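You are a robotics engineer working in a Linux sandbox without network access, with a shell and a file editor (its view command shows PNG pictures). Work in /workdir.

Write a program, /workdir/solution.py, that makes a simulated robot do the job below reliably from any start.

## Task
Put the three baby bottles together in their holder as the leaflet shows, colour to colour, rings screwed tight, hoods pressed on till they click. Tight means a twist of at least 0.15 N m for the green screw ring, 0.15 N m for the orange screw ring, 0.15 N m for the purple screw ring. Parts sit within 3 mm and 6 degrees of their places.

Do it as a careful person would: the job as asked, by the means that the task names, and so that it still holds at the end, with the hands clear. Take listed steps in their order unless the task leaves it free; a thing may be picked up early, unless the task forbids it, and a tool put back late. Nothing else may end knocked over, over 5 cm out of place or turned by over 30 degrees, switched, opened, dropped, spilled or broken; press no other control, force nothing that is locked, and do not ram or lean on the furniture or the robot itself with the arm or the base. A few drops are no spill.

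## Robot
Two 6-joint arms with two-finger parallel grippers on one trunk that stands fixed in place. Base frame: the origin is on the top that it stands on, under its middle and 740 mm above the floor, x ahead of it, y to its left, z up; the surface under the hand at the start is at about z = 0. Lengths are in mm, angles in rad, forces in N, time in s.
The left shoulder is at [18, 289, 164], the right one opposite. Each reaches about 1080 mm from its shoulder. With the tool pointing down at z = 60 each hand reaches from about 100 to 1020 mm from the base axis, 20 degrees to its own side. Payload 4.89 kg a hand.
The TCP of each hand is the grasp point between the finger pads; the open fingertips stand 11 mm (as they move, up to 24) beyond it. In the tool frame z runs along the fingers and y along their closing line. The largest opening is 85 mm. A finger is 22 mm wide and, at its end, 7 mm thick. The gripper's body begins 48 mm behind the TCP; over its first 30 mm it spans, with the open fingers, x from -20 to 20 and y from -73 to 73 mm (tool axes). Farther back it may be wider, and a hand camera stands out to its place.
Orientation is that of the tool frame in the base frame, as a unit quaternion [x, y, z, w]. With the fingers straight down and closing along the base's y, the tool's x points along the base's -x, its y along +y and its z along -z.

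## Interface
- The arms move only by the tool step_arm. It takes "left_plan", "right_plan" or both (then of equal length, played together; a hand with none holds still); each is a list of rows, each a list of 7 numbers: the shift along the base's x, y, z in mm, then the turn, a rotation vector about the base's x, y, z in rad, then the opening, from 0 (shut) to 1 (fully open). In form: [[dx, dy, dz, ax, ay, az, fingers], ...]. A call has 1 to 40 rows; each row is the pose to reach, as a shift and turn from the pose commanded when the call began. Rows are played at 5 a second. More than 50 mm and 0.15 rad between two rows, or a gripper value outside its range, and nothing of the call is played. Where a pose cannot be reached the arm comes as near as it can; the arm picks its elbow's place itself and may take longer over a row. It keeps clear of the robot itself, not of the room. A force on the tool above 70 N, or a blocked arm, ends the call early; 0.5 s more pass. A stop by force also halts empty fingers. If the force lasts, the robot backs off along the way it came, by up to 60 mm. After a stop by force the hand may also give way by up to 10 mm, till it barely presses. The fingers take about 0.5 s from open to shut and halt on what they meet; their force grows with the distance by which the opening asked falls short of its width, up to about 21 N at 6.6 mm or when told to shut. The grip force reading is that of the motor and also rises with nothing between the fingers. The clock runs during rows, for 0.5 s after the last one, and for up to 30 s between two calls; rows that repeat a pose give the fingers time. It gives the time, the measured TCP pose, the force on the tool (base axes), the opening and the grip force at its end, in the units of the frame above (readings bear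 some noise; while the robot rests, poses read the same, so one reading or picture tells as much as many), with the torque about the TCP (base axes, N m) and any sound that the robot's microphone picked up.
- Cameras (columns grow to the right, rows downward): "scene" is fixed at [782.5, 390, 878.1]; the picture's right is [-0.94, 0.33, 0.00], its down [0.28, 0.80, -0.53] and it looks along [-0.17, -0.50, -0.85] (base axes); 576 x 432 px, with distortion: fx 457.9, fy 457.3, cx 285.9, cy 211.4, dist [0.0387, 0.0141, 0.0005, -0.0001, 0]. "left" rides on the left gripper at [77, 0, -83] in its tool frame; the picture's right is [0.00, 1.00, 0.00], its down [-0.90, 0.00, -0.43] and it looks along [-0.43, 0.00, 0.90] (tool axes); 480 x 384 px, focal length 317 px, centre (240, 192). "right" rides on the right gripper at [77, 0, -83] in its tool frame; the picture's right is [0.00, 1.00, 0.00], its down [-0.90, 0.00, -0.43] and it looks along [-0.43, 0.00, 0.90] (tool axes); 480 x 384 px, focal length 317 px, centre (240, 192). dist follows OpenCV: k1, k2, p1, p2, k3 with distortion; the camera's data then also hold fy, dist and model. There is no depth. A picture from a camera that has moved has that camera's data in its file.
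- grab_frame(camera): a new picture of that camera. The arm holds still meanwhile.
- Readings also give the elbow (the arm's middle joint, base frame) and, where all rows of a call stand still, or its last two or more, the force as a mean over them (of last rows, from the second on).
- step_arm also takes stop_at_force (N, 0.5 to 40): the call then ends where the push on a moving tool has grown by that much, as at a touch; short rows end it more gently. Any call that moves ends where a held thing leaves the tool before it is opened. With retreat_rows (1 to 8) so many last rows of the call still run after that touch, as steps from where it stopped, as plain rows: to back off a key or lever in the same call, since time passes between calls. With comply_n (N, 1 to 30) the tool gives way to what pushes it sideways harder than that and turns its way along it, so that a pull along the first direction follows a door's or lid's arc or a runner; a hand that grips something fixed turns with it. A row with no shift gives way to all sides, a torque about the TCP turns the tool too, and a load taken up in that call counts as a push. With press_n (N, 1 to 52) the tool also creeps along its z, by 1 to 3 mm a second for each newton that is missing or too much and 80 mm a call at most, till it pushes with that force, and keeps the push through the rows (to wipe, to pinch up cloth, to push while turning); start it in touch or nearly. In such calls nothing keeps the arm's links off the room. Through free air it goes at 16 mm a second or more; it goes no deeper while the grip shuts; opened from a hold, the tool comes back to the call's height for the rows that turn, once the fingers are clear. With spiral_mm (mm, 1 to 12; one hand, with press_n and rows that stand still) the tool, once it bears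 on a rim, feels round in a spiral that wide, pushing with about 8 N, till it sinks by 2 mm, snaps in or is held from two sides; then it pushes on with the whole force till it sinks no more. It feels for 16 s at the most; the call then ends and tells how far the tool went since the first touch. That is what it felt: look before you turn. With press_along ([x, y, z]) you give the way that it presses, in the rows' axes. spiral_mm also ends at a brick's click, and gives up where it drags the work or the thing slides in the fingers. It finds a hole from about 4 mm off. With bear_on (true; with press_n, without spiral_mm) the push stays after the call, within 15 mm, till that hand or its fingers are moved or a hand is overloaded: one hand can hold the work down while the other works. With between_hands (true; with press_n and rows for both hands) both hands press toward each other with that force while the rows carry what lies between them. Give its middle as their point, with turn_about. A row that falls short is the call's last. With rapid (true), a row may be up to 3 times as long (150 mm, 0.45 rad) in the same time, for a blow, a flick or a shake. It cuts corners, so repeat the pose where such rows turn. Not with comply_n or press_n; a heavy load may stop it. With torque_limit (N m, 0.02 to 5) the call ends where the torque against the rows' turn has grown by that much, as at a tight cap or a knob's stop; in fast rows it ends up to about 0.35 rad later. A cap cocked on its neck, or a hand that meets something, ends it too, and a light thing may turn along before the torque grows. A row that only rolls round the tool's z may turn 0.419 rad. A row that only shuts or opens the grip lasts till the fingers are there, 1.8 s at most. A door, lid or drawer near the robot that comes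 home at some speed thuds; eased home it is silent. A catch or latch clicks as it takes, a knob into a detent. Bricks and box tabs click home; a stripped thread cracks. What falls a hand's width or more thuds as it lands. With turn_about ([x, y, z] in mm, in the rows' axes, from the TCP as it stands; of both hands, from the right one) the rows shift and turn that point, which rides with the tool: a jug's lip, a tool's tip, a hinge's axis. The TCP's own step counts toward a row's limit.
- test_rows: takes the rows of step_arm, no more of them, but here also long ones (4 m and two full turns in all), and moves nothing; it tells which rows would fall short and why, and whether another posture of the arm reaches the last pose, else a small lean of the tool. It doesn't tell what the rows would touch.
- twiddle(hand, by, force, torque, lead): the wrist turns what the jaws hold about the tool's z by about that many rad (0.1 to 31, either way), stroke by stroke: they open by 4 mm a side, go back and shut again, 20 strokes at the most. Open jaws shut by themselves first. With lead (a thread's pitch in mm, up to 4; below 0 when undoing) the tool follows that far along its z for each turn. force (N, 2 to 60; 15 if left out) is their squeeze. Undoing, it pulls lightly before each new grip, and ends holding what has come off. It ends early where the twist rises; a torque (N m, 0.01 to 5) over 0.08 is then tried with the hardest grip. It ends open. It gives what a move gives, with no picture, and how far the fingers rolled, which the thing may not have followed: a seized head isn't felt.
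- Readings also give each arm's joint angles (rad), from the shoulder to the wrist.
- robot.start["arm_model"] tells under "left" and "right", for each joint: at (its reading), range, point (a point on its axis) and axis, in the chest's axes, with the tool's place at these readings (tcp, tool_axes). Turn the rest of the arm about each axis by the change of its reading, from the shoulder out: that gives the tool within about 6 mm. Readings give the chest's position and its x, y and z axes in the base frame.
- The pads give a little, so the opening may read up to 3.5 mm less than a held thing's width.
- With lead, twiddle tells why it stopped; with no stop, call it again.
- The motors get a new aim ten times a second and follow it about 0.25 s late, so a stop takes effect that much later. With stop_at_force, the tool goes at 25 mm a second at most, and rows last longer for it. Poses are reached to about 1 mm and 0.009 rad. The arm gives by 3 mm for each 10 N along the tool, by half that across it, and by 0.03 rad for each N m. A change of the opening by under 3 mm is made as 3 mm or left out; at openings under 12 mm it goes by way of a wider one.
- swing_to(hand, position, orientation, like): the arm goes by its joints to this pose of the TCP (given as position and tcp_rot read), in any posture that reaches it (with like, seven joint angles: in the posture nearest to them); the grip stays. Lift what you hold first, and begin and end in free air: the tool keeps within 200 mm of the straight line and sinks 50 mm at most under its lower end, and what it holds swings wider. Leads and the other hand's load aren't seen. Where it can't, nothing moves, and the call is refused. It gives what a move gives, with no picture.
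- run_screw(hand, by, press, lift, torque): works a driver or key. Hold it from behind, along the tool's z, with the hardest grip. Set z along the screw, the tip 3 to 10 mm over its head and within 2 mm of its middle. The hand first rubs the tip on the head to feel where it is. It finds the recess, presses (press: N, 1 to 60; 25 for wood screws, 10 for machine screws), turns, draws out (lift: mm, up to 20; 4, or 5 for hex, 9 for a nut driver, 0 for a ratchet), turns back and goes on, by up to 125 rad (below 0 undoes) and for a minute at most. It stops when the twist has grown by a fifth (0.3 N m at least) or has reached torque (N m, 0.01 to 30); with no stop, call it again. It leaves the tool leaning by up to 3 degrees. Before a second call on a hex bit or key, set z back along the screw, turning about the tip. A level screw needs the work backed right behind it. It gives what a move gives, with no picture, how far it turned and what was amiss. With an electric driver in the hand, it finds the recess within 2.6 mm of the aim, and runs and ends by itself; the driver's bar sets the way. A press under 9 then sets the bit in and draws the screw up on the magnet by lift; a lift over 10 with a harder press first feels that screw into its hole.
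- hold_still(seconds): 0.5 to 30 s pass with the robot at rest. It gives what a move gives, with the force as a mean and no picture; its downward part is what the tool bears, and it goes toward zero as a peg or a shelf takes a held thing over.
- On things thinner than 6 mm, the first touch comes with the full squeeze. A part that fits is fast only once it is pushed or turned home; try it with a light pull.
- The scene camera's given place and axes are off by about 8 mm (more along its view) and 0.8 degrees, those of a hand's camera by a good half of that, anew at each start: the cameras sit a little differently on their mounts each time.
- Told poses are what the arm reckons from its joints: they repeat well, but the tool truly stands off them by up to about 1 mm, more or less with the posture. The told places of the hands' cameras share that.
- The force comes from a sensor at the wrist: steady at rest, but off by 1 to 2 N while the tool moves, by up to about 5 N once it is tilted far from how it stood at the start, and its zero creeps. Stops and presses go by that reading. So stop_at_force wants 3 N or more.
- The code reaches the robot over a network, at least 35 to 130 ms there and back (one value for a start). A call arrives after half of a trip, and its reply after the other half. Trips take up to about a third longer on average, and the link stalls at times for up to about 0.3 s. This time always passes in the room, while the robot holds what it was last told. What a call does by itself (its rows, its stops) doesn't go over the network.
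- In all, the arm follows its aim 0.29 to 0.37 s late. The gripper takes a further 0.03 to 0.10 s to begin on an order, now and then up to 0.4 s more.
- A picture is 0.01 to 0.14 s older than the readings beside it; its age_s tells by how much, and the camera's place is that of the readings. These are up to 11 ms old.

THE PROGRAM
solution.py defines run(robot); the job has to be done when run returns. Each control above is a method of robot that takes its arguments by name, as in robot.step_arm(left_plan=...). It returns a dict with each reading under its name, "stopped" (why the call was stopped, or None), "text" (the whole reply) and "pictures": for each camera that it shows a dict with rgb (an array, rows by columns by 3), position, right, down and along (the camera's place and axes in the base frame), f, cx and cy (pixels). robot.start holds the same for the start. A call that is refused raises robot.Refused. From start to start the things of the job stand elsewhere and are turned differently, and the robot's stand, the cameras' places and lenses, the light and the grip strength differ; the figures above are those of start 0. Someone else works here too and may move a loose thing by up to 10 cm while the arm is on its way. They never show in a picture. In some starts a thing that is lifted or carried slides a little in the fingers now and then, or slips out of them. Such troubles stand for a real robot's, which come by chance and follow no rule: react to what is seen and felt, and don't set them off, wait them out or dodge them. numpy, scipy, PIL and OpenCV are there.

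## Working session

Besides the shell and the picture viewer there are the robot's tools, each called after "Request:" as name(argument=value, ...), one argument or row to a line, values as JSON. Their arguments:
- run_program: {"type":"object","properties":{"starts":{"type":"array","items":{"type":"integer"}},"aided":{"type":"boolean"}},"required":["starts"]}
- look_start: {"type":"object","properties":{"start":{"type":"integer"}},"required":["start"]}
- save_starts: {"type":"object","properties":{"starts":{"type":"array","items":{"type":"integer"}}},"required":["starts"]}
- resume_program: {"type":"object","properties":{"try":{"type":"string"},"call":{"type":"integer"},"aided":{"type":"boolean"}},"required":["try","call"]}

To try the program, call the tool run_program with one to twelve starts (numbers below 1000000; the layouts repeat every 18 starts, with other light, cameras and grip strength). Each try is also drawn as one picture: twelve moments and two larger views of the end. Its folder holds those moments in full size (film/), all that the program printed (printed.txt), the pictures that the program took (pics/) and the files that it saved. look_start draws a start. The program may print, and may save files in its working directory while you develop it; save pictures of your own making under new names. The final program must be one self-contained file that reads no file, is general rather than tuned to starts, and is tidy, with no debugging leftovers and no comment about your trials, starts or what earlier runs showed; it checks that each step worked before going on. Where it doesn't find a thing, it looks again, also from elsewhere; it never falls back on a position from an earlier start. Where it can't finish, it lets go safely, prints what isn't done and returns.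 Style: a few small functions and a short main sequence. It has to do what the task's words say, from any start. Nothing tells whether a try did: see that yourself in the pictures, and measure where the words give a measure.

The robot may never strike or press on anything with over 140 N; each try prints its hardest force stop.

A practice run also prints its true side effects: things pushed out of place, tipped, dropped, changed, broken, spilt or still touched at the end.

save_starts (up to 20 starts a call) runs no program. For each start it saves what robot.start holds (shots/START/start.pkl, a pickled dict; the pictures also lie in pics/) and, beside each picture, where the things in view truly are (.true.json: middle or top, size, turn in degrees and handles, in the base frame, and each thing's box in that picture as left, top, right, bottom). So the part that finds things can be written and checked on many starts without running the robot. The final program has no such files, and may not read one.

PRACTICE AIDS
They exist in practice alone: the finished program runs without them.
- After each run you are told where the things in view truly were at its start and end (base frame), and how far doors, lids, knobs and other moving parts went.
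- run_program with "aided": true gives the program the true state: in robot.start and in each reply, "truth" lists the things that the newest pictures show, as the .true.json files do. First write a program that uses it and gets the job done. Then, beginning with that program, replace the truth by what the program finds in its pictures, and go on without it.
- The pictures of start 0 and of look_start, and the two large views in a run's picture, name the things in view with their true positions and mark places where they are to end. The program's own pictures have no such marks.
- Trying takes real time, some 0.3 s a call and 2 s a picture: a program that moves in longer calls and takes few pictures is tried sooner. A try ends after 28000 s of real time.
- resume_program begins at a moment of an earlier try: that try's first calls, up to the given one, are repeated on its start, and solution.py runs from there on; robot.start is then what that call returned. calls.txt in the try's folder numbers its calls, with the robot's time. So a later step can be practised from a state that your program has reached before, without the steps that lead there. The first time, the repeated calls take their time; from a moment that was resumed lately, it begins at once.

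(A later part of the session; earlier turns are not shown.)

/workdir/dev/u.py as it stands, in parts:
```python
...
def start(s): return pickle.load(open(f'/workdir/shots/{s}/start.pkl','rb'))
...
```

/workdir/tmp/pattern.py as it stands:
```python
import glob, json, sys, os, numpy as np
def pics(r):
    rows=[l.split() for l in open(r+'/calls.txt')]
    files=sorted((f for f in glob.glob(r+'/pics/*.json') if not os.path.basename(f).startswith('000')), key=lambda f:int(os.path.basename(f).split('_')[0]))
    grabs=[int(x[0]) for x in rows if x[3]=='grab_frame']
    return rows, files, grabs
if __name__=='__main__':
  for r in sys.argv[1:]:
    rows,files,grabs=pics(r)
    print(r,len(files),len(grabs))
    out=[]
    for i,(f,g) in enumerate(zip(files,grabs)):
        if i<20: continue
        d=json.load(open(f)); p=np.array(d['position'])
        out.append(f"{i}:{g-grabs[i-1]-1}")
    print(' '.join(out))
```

```bash
cd /workdir; cat > tmp/sheet.py <<'E'
import sys; sys.path.insert(0,'tmp')
from pattern import pics
from PIL import Image, ImageDraw
def sheet(rows,name):
    W,H=300,240
    im=Image.new('RGB',(6*W,len(rows)*H))
    for j,(r,idx) in enumerate(rows):
        _,files,_=pics(r)
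        for k,i in enumerate(idx):
            t=Image.open(files[i][:-5]+'.png').convert('RGB').resize((W,H),Image.LANCZOS)
            ImageDraw.Draw(t).text((4,4),f"{r.split('start')[-1]} #{i}",fill=(255,255,0))
            im.paste(t,(k*W,j*H))
    im.save(name)
a,b='runs/033_start','runs/034_start'
sheet([(a+'49',[39,40,41,42,44,46]),(a+'49',[74,75,76,77,79,80]),(a+'49',[88,89,90,91,92,93]),
       (a+'50',[69,70,71,72,73,74]),(a+'50',[75,76,77,78,80,82]),(a+'50',[114,115,116,117,118,120])],'tmp/retry1.png')
sheet([(a+'53',[89,90,91,92,94,95]),(b+'1057',[57,58,59,60,62,64]),(b+'2060',[96,97,98,99,100,101]),
       (b+'4066',[50,51,52,53,54,55]),(b+'4066',[102,103,104,105,106,107]),(b+'5069',[63,64,65,66,67,68]),(b+'5069',[99,100,101,102,103,104])],'tmp/retry2.png')
E
python3 tmp/sheet.py
```

```text
(no output)
```

View /workdir/tmp/retry1.png

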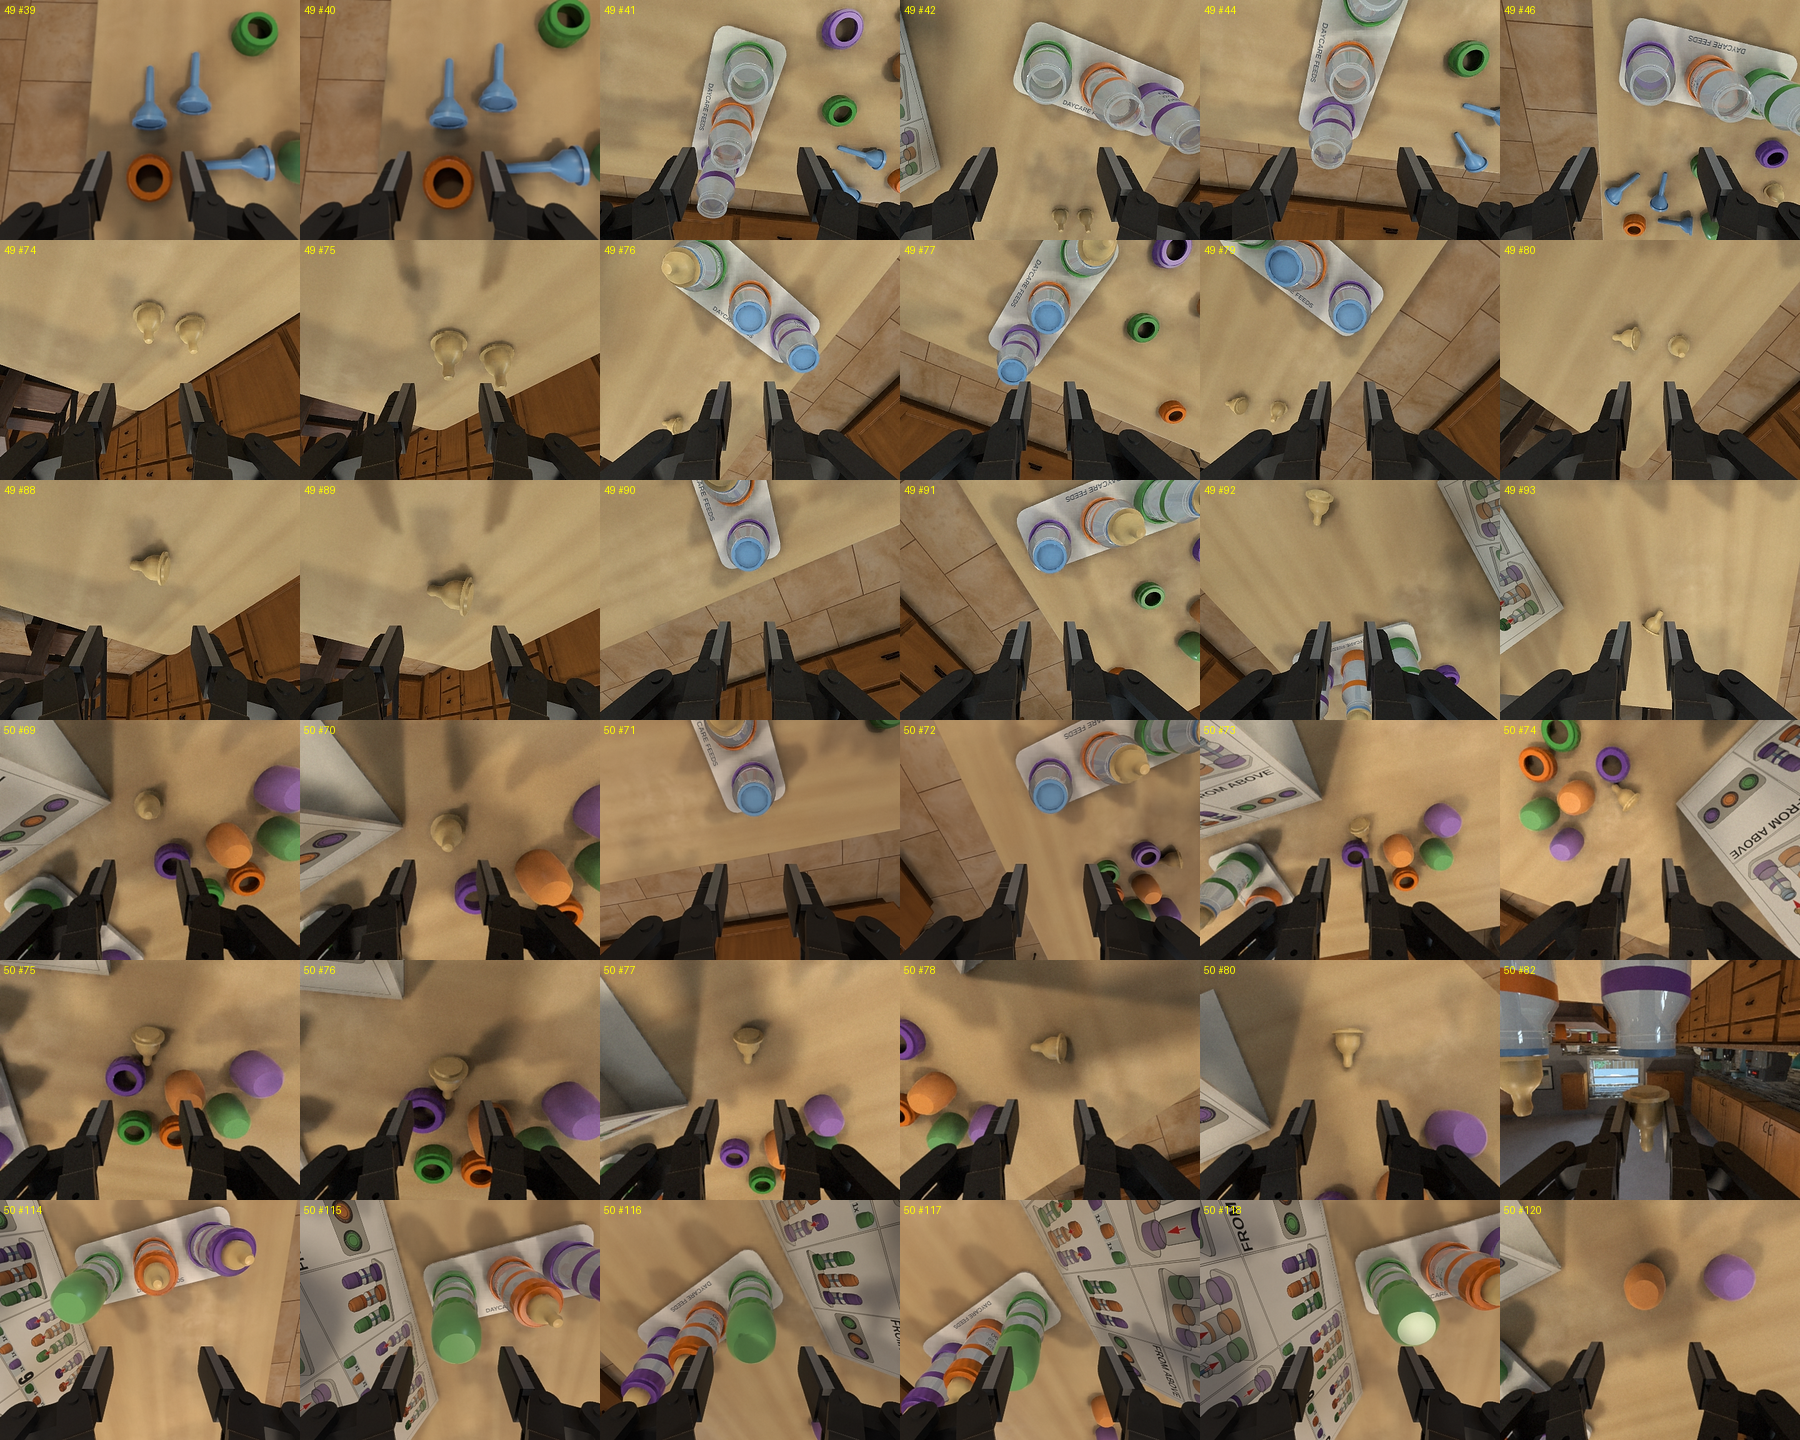

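View /workdir/tmp/retry2.png

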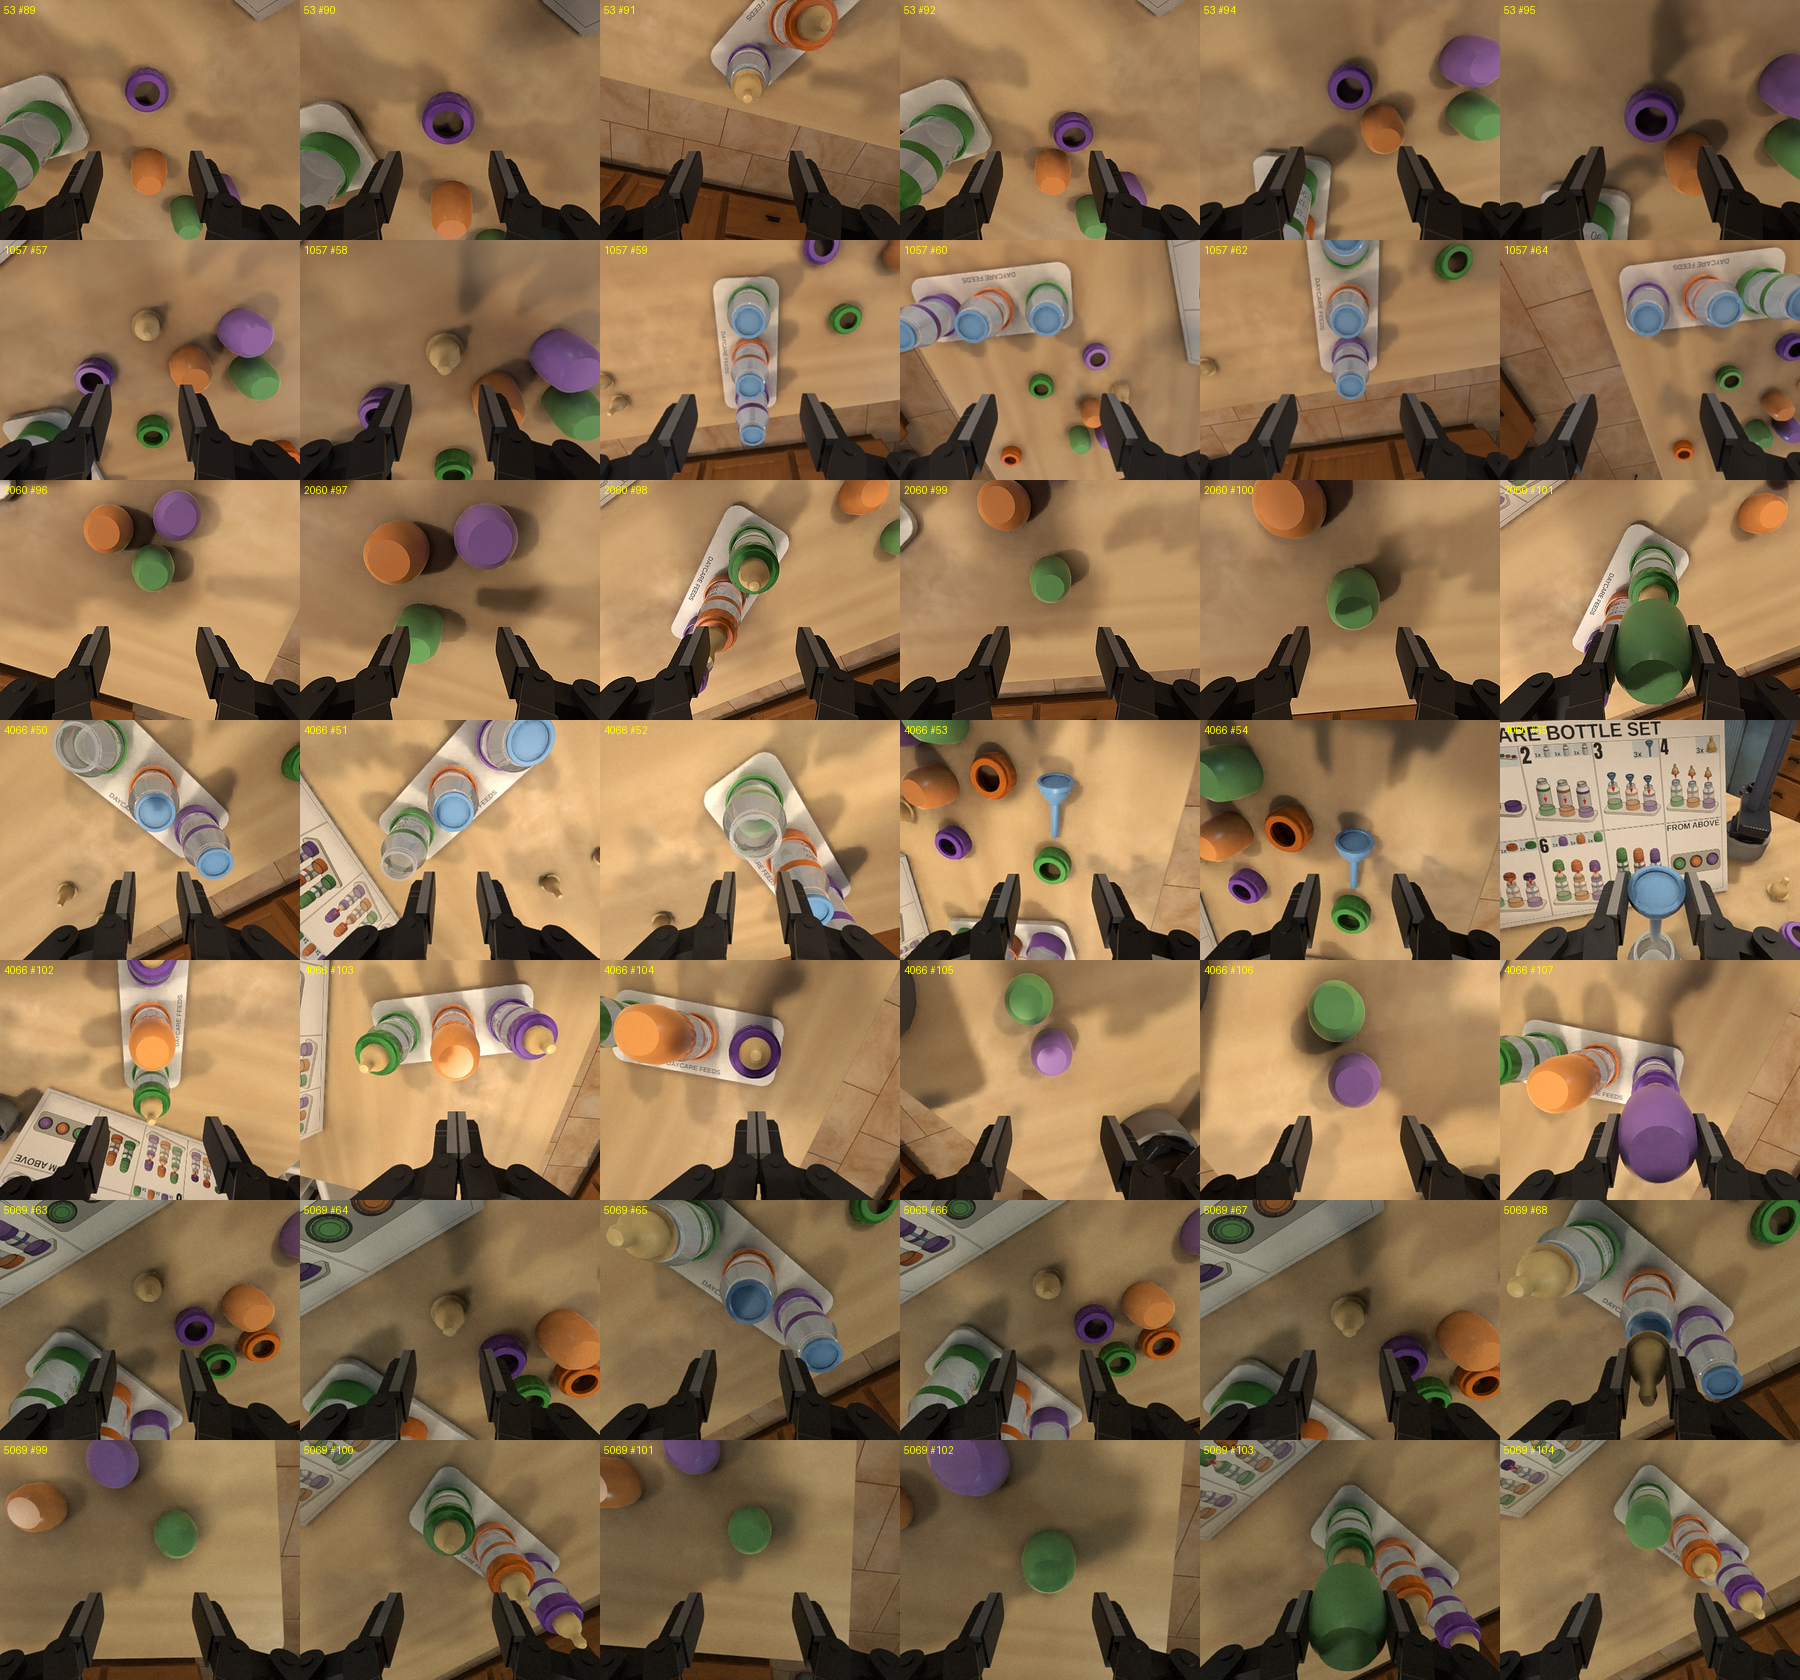

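```bash
cd /workdir; python3 - <<'E'
import sys; sys.path.insert(0,'tmp')
from pattern import pics
from PIL import Image, ImageDraw
r='runs/033_start50'
rows,files,grabs=pics(r)
idx=list(range(102,126))
W,H=300,240
im=Image.new('RGB',(6*W,4*H))
for k,i in enumerate(idx):
    t=Image.open(files[i][:-5]+'.png').convert('RGB').resize((W,H),Image.LANCZOS)
    ImageDraw.Draw(t).text((4,4),f"#{i} call {grabs[i]} {files[i].split('_')[-1][:-5]}",fill=(255,255,0))
    im.paste(t,(k%6*W,k//6*H))
im.save('tmp/retry3.png')
prev=0
for x in rows:
    t=float(x[1])
    if grabs[108]<=int(x[0])<=grabs[127]: print(f"{x[0]}:{'P' if x[3]=='grab_frame' else ''}{t-prev:.1f}",end=' ')
    prev=t
E
```

```text
470:P0.1 471:1.3 472:3.1 473:1.2 474:1.8 475:3.2 476:P0.1 477:1.1 478:2.3 479:2.2 480:1.2 481:1.7 482:1.2 483:P0.1 484:3.5 485:P0.1 486:1.9 487:3.4 488:P0.1 489:1.8 490:2.9 491:2.0 492:1.3 493:3.8 494:3.1 495:P0.2 496:3.4 497:P0.1 498:1.6 499:P0.1 500:3.3 501:3.2 502:P0.1 503:1.4 504:P0.1 505:3.3 506:3.1 507:P0.1 508:10.3 509:4.0 510:P0.1 511:2.2 512:2.5 513:P0.1 514:1.5 515:P0.1 516:1.1 517:3.2 518:1.1 519:1.8 520:3.1 521:P0.1 522:1.2 523:2.3 524:2.2 525:1.2 526:1.7 527:1.2 528:P0.1 529:3.5 530:P0.1 531:1.8 532:3.4 533:P0.1 534:2.1 535:2.9 536:2.0 537:2.0 538:1.3 539:4.1 540:P0.2 541:2.2 542:3.2 543:P0.2 
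```

View /workdir/tmp/retry3.png

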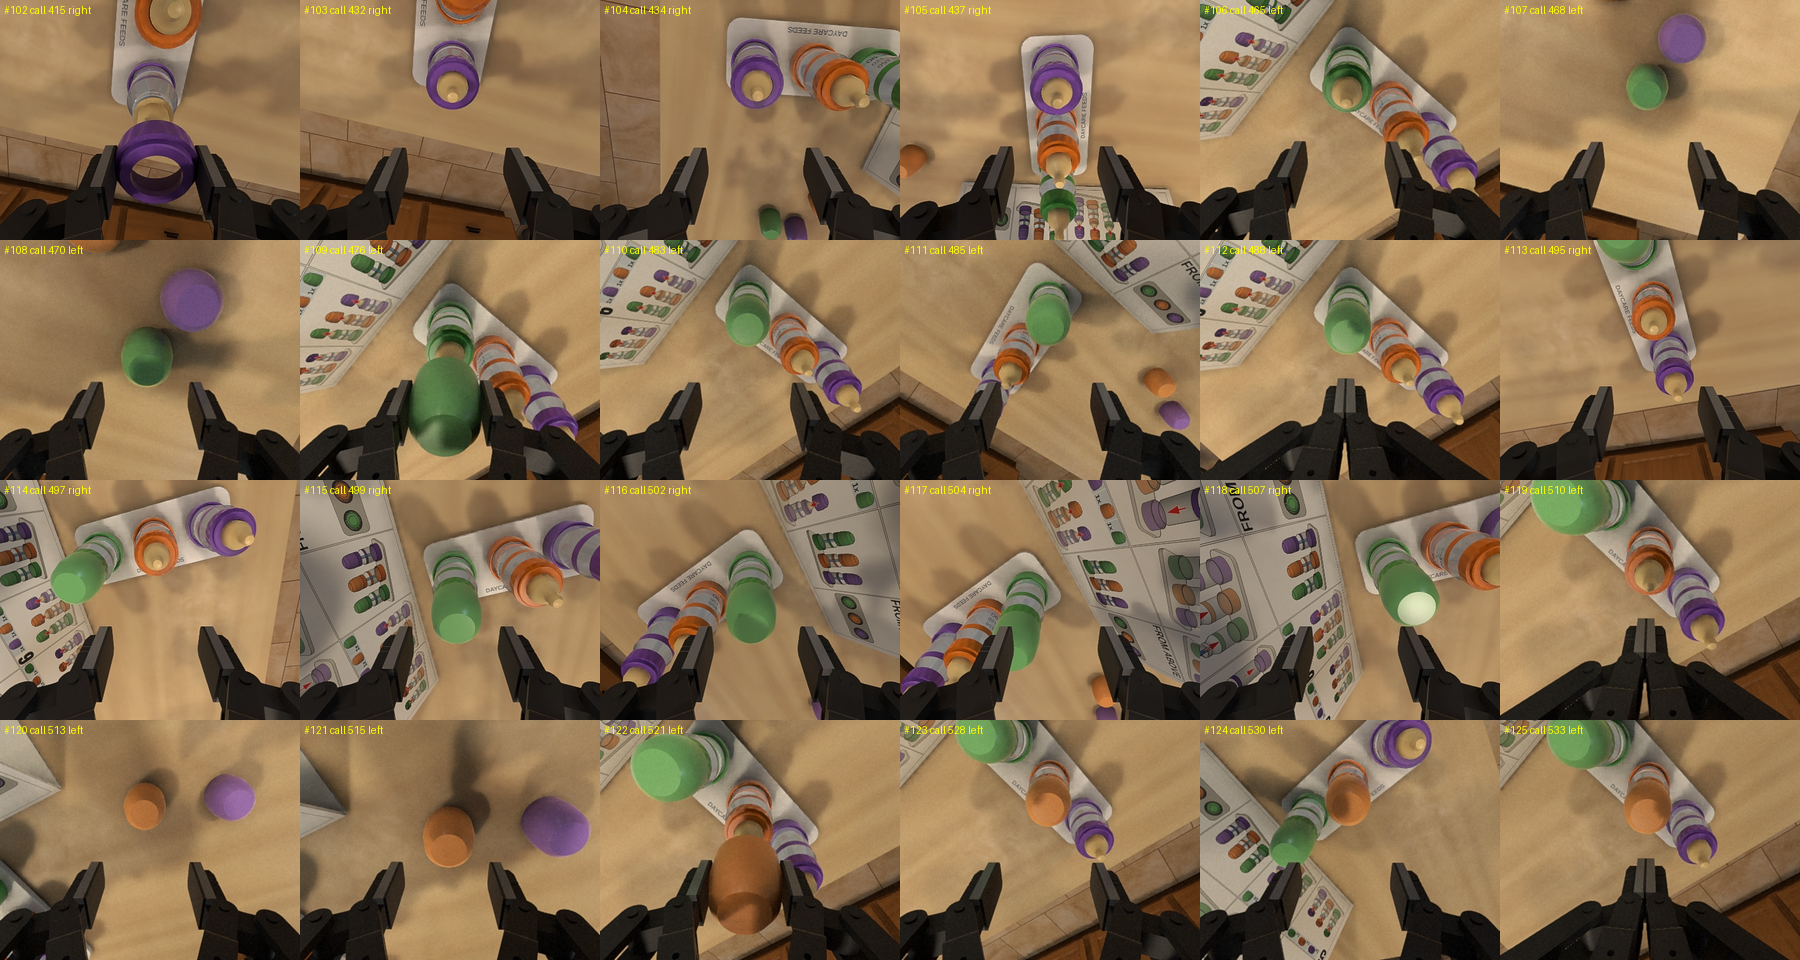

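```bash
cd /workdir; cp solution.py tmp/solution_final_backup.py; cat > solution.py <<'E'
def run(robot):
    print("stopped:", robot.start.get("stopped"))
    print(robot.start.get("text", "")[:900])
E
```

```text
(no output)
```

Request:
resume_program(
  try="033_start53",
  call=358,
)

```text
start 53: the program ran to its end; ended at 689 s after 0 calls; force stops 1, the hardest at 70 N; side effects: daycare orange ring is still touched; picture: runs/035_start53/film.png
truly, at the start (base frame, mm): bottle holder middle [576.0, -56.0, 19.0], turned -30.0 degrees; green banded bottle middle [665.0, 239.0, 55.0], turned -69.0 degrees; vent tube middle [679.0, 139.0, 11.0], turned 56.0 degrees; rubber teat middle [676.0, -351.0, 22.0], turned -173.0 degrees; orange banded bottle middle [576.0, -432.0, 55.0], turned -155.0 degrees; vent tube middle [617.0, 132.0, 11.0], turned 141.0 degrees; rubber teat middle [557.0, -352.0, 22.0], turned 177.0 degrees; purple banded bottle middle [623.0, -275.0, 55.0], turned -176.0 degrees; vent tube middle [573.0, 243.0, 11.0], turned -129.0 degrees; rubber teat middle [404.0, 167.0, 22.0], turned 81.0 degrees; green screw ring middle [540.0, 110.0, 11.0], turned -180.0 degrees; green bottle hood middle [495.0, 230.0, 23.0], turned 90.0 degrees; orange screw ring middle [540.0, 170.0, 11.0], turned 90.0 degrees; orange bottle hood middle [469.0, 128.0, 23.0], turned 79.0 degrees; purple screw ring middle [390.0, 52.0, 11.0], turned -25.0 degrees; purple bottle hood middle [431.0, 235.0, 23.0], turned 9.0 degrees
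truly, at the end (base frame, mm): bottle holder middle [576.0, -56.0, 19.0], turned -30.0 degrees; green banded bottle middle [506.0, -11.0, 67.0], turned -170.0 degrees; vent tube middle [651.0, -95.0, 89.0], turned -42.0 degrees; rubber teat middle [652.0, -94.0, 146.0], turned -173.0 degrees; orange banded bottle middle [579.0, -53.0, 67.0], turned -157.0 degrees; vent tube middle [579.0, -53.0, 89.0], turned -102.0 degrees; rubber teat middle [579.0, -53.0, 146.0], turned 177.0 degrees; purple banded bottle middle [651.0, -95.0, 67.0], turned -158.0 degrees; vent tube middle [506.0, -11.0, 89.0], turned 137.0 degrees; rubber teat middle [506.0, -11.0, 146.0], turned -48.0 degrees; green screw ring middle [506.0, -11.0, 122.0], turned -115.0 degrees; green bottle hood middle [495.0, 230.0, 23.0], turned 90.0 degrees; orange screw ring middle [579.0, -53.0, 122.0], turned 124.0 degrees; orange bottle hood middle [469.0, 128.0, 23.0], turned 79.0 degrees; purple screw ring middle [390.0, 52.0, 11.0], turned -25.0 degrees; purple bottle hood middle [431.0, 235.0, 23.0], turned 9.0 degrees
stopped: stopped in row 4 (left hand): the force on the tool passed its limit at 70 N (the readings are from after the stop); the commanded pose is now the measured one
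time_s: 689.1
left_position: [578.0, -51.9, 148.8]
left_tcp_rot: [0.899, -0.437, 0.005, 0.002]
left_ft_force: [0.4, 0.5, 3.1]
left_moment: [-0.03, 0.18, 0.02]
left_finger_gap: 42.3
left_grasp_force: 38.7
left_joint angles: [0.545, 0.541, 0.0, 1.393, 1.943, 1.567, 2.784]
left_elbow: [242.9, 301.2, 527.7]
right_position: [236.2, -298.8, 515.8]
right_tcp_rot: [0.037, 0.999, -0.003, -0.001]
right_ft_force: [0.2, -0.2, 0.0]
right_moment: [0.02, 0.04, 0.01]
right_finger_gap: 35.1
right_grasp_force: 0.1
right_joint angles: [-0.066, -0.597, 0.0, 1.499, 0.899, 1.576, 0.009]
right_elbow: [-178.0, -397.2, 514.9]
left joints allow a turn about the tool's z of: [5.76, -0.175]
chest position: [0.0, -0.0, 164.2]
chest axes: [[1.0, -0.0001, 0.0001], [0.0001, 1.0, 0.0], [-0.0001, 0.0, 1.0]]
stops so far: 1, the hardest at 70 N
stopped in row 4 (left hand): the force on the tool passed its limit at 70 N (
```

```bash
cd /workdir; cp tmp/solution_final_backup.py solution.py; cmp solution.py runs/034_start6072/solution.py && cmp solution.py dev/final.py && echo restored
```

```text
restored
```

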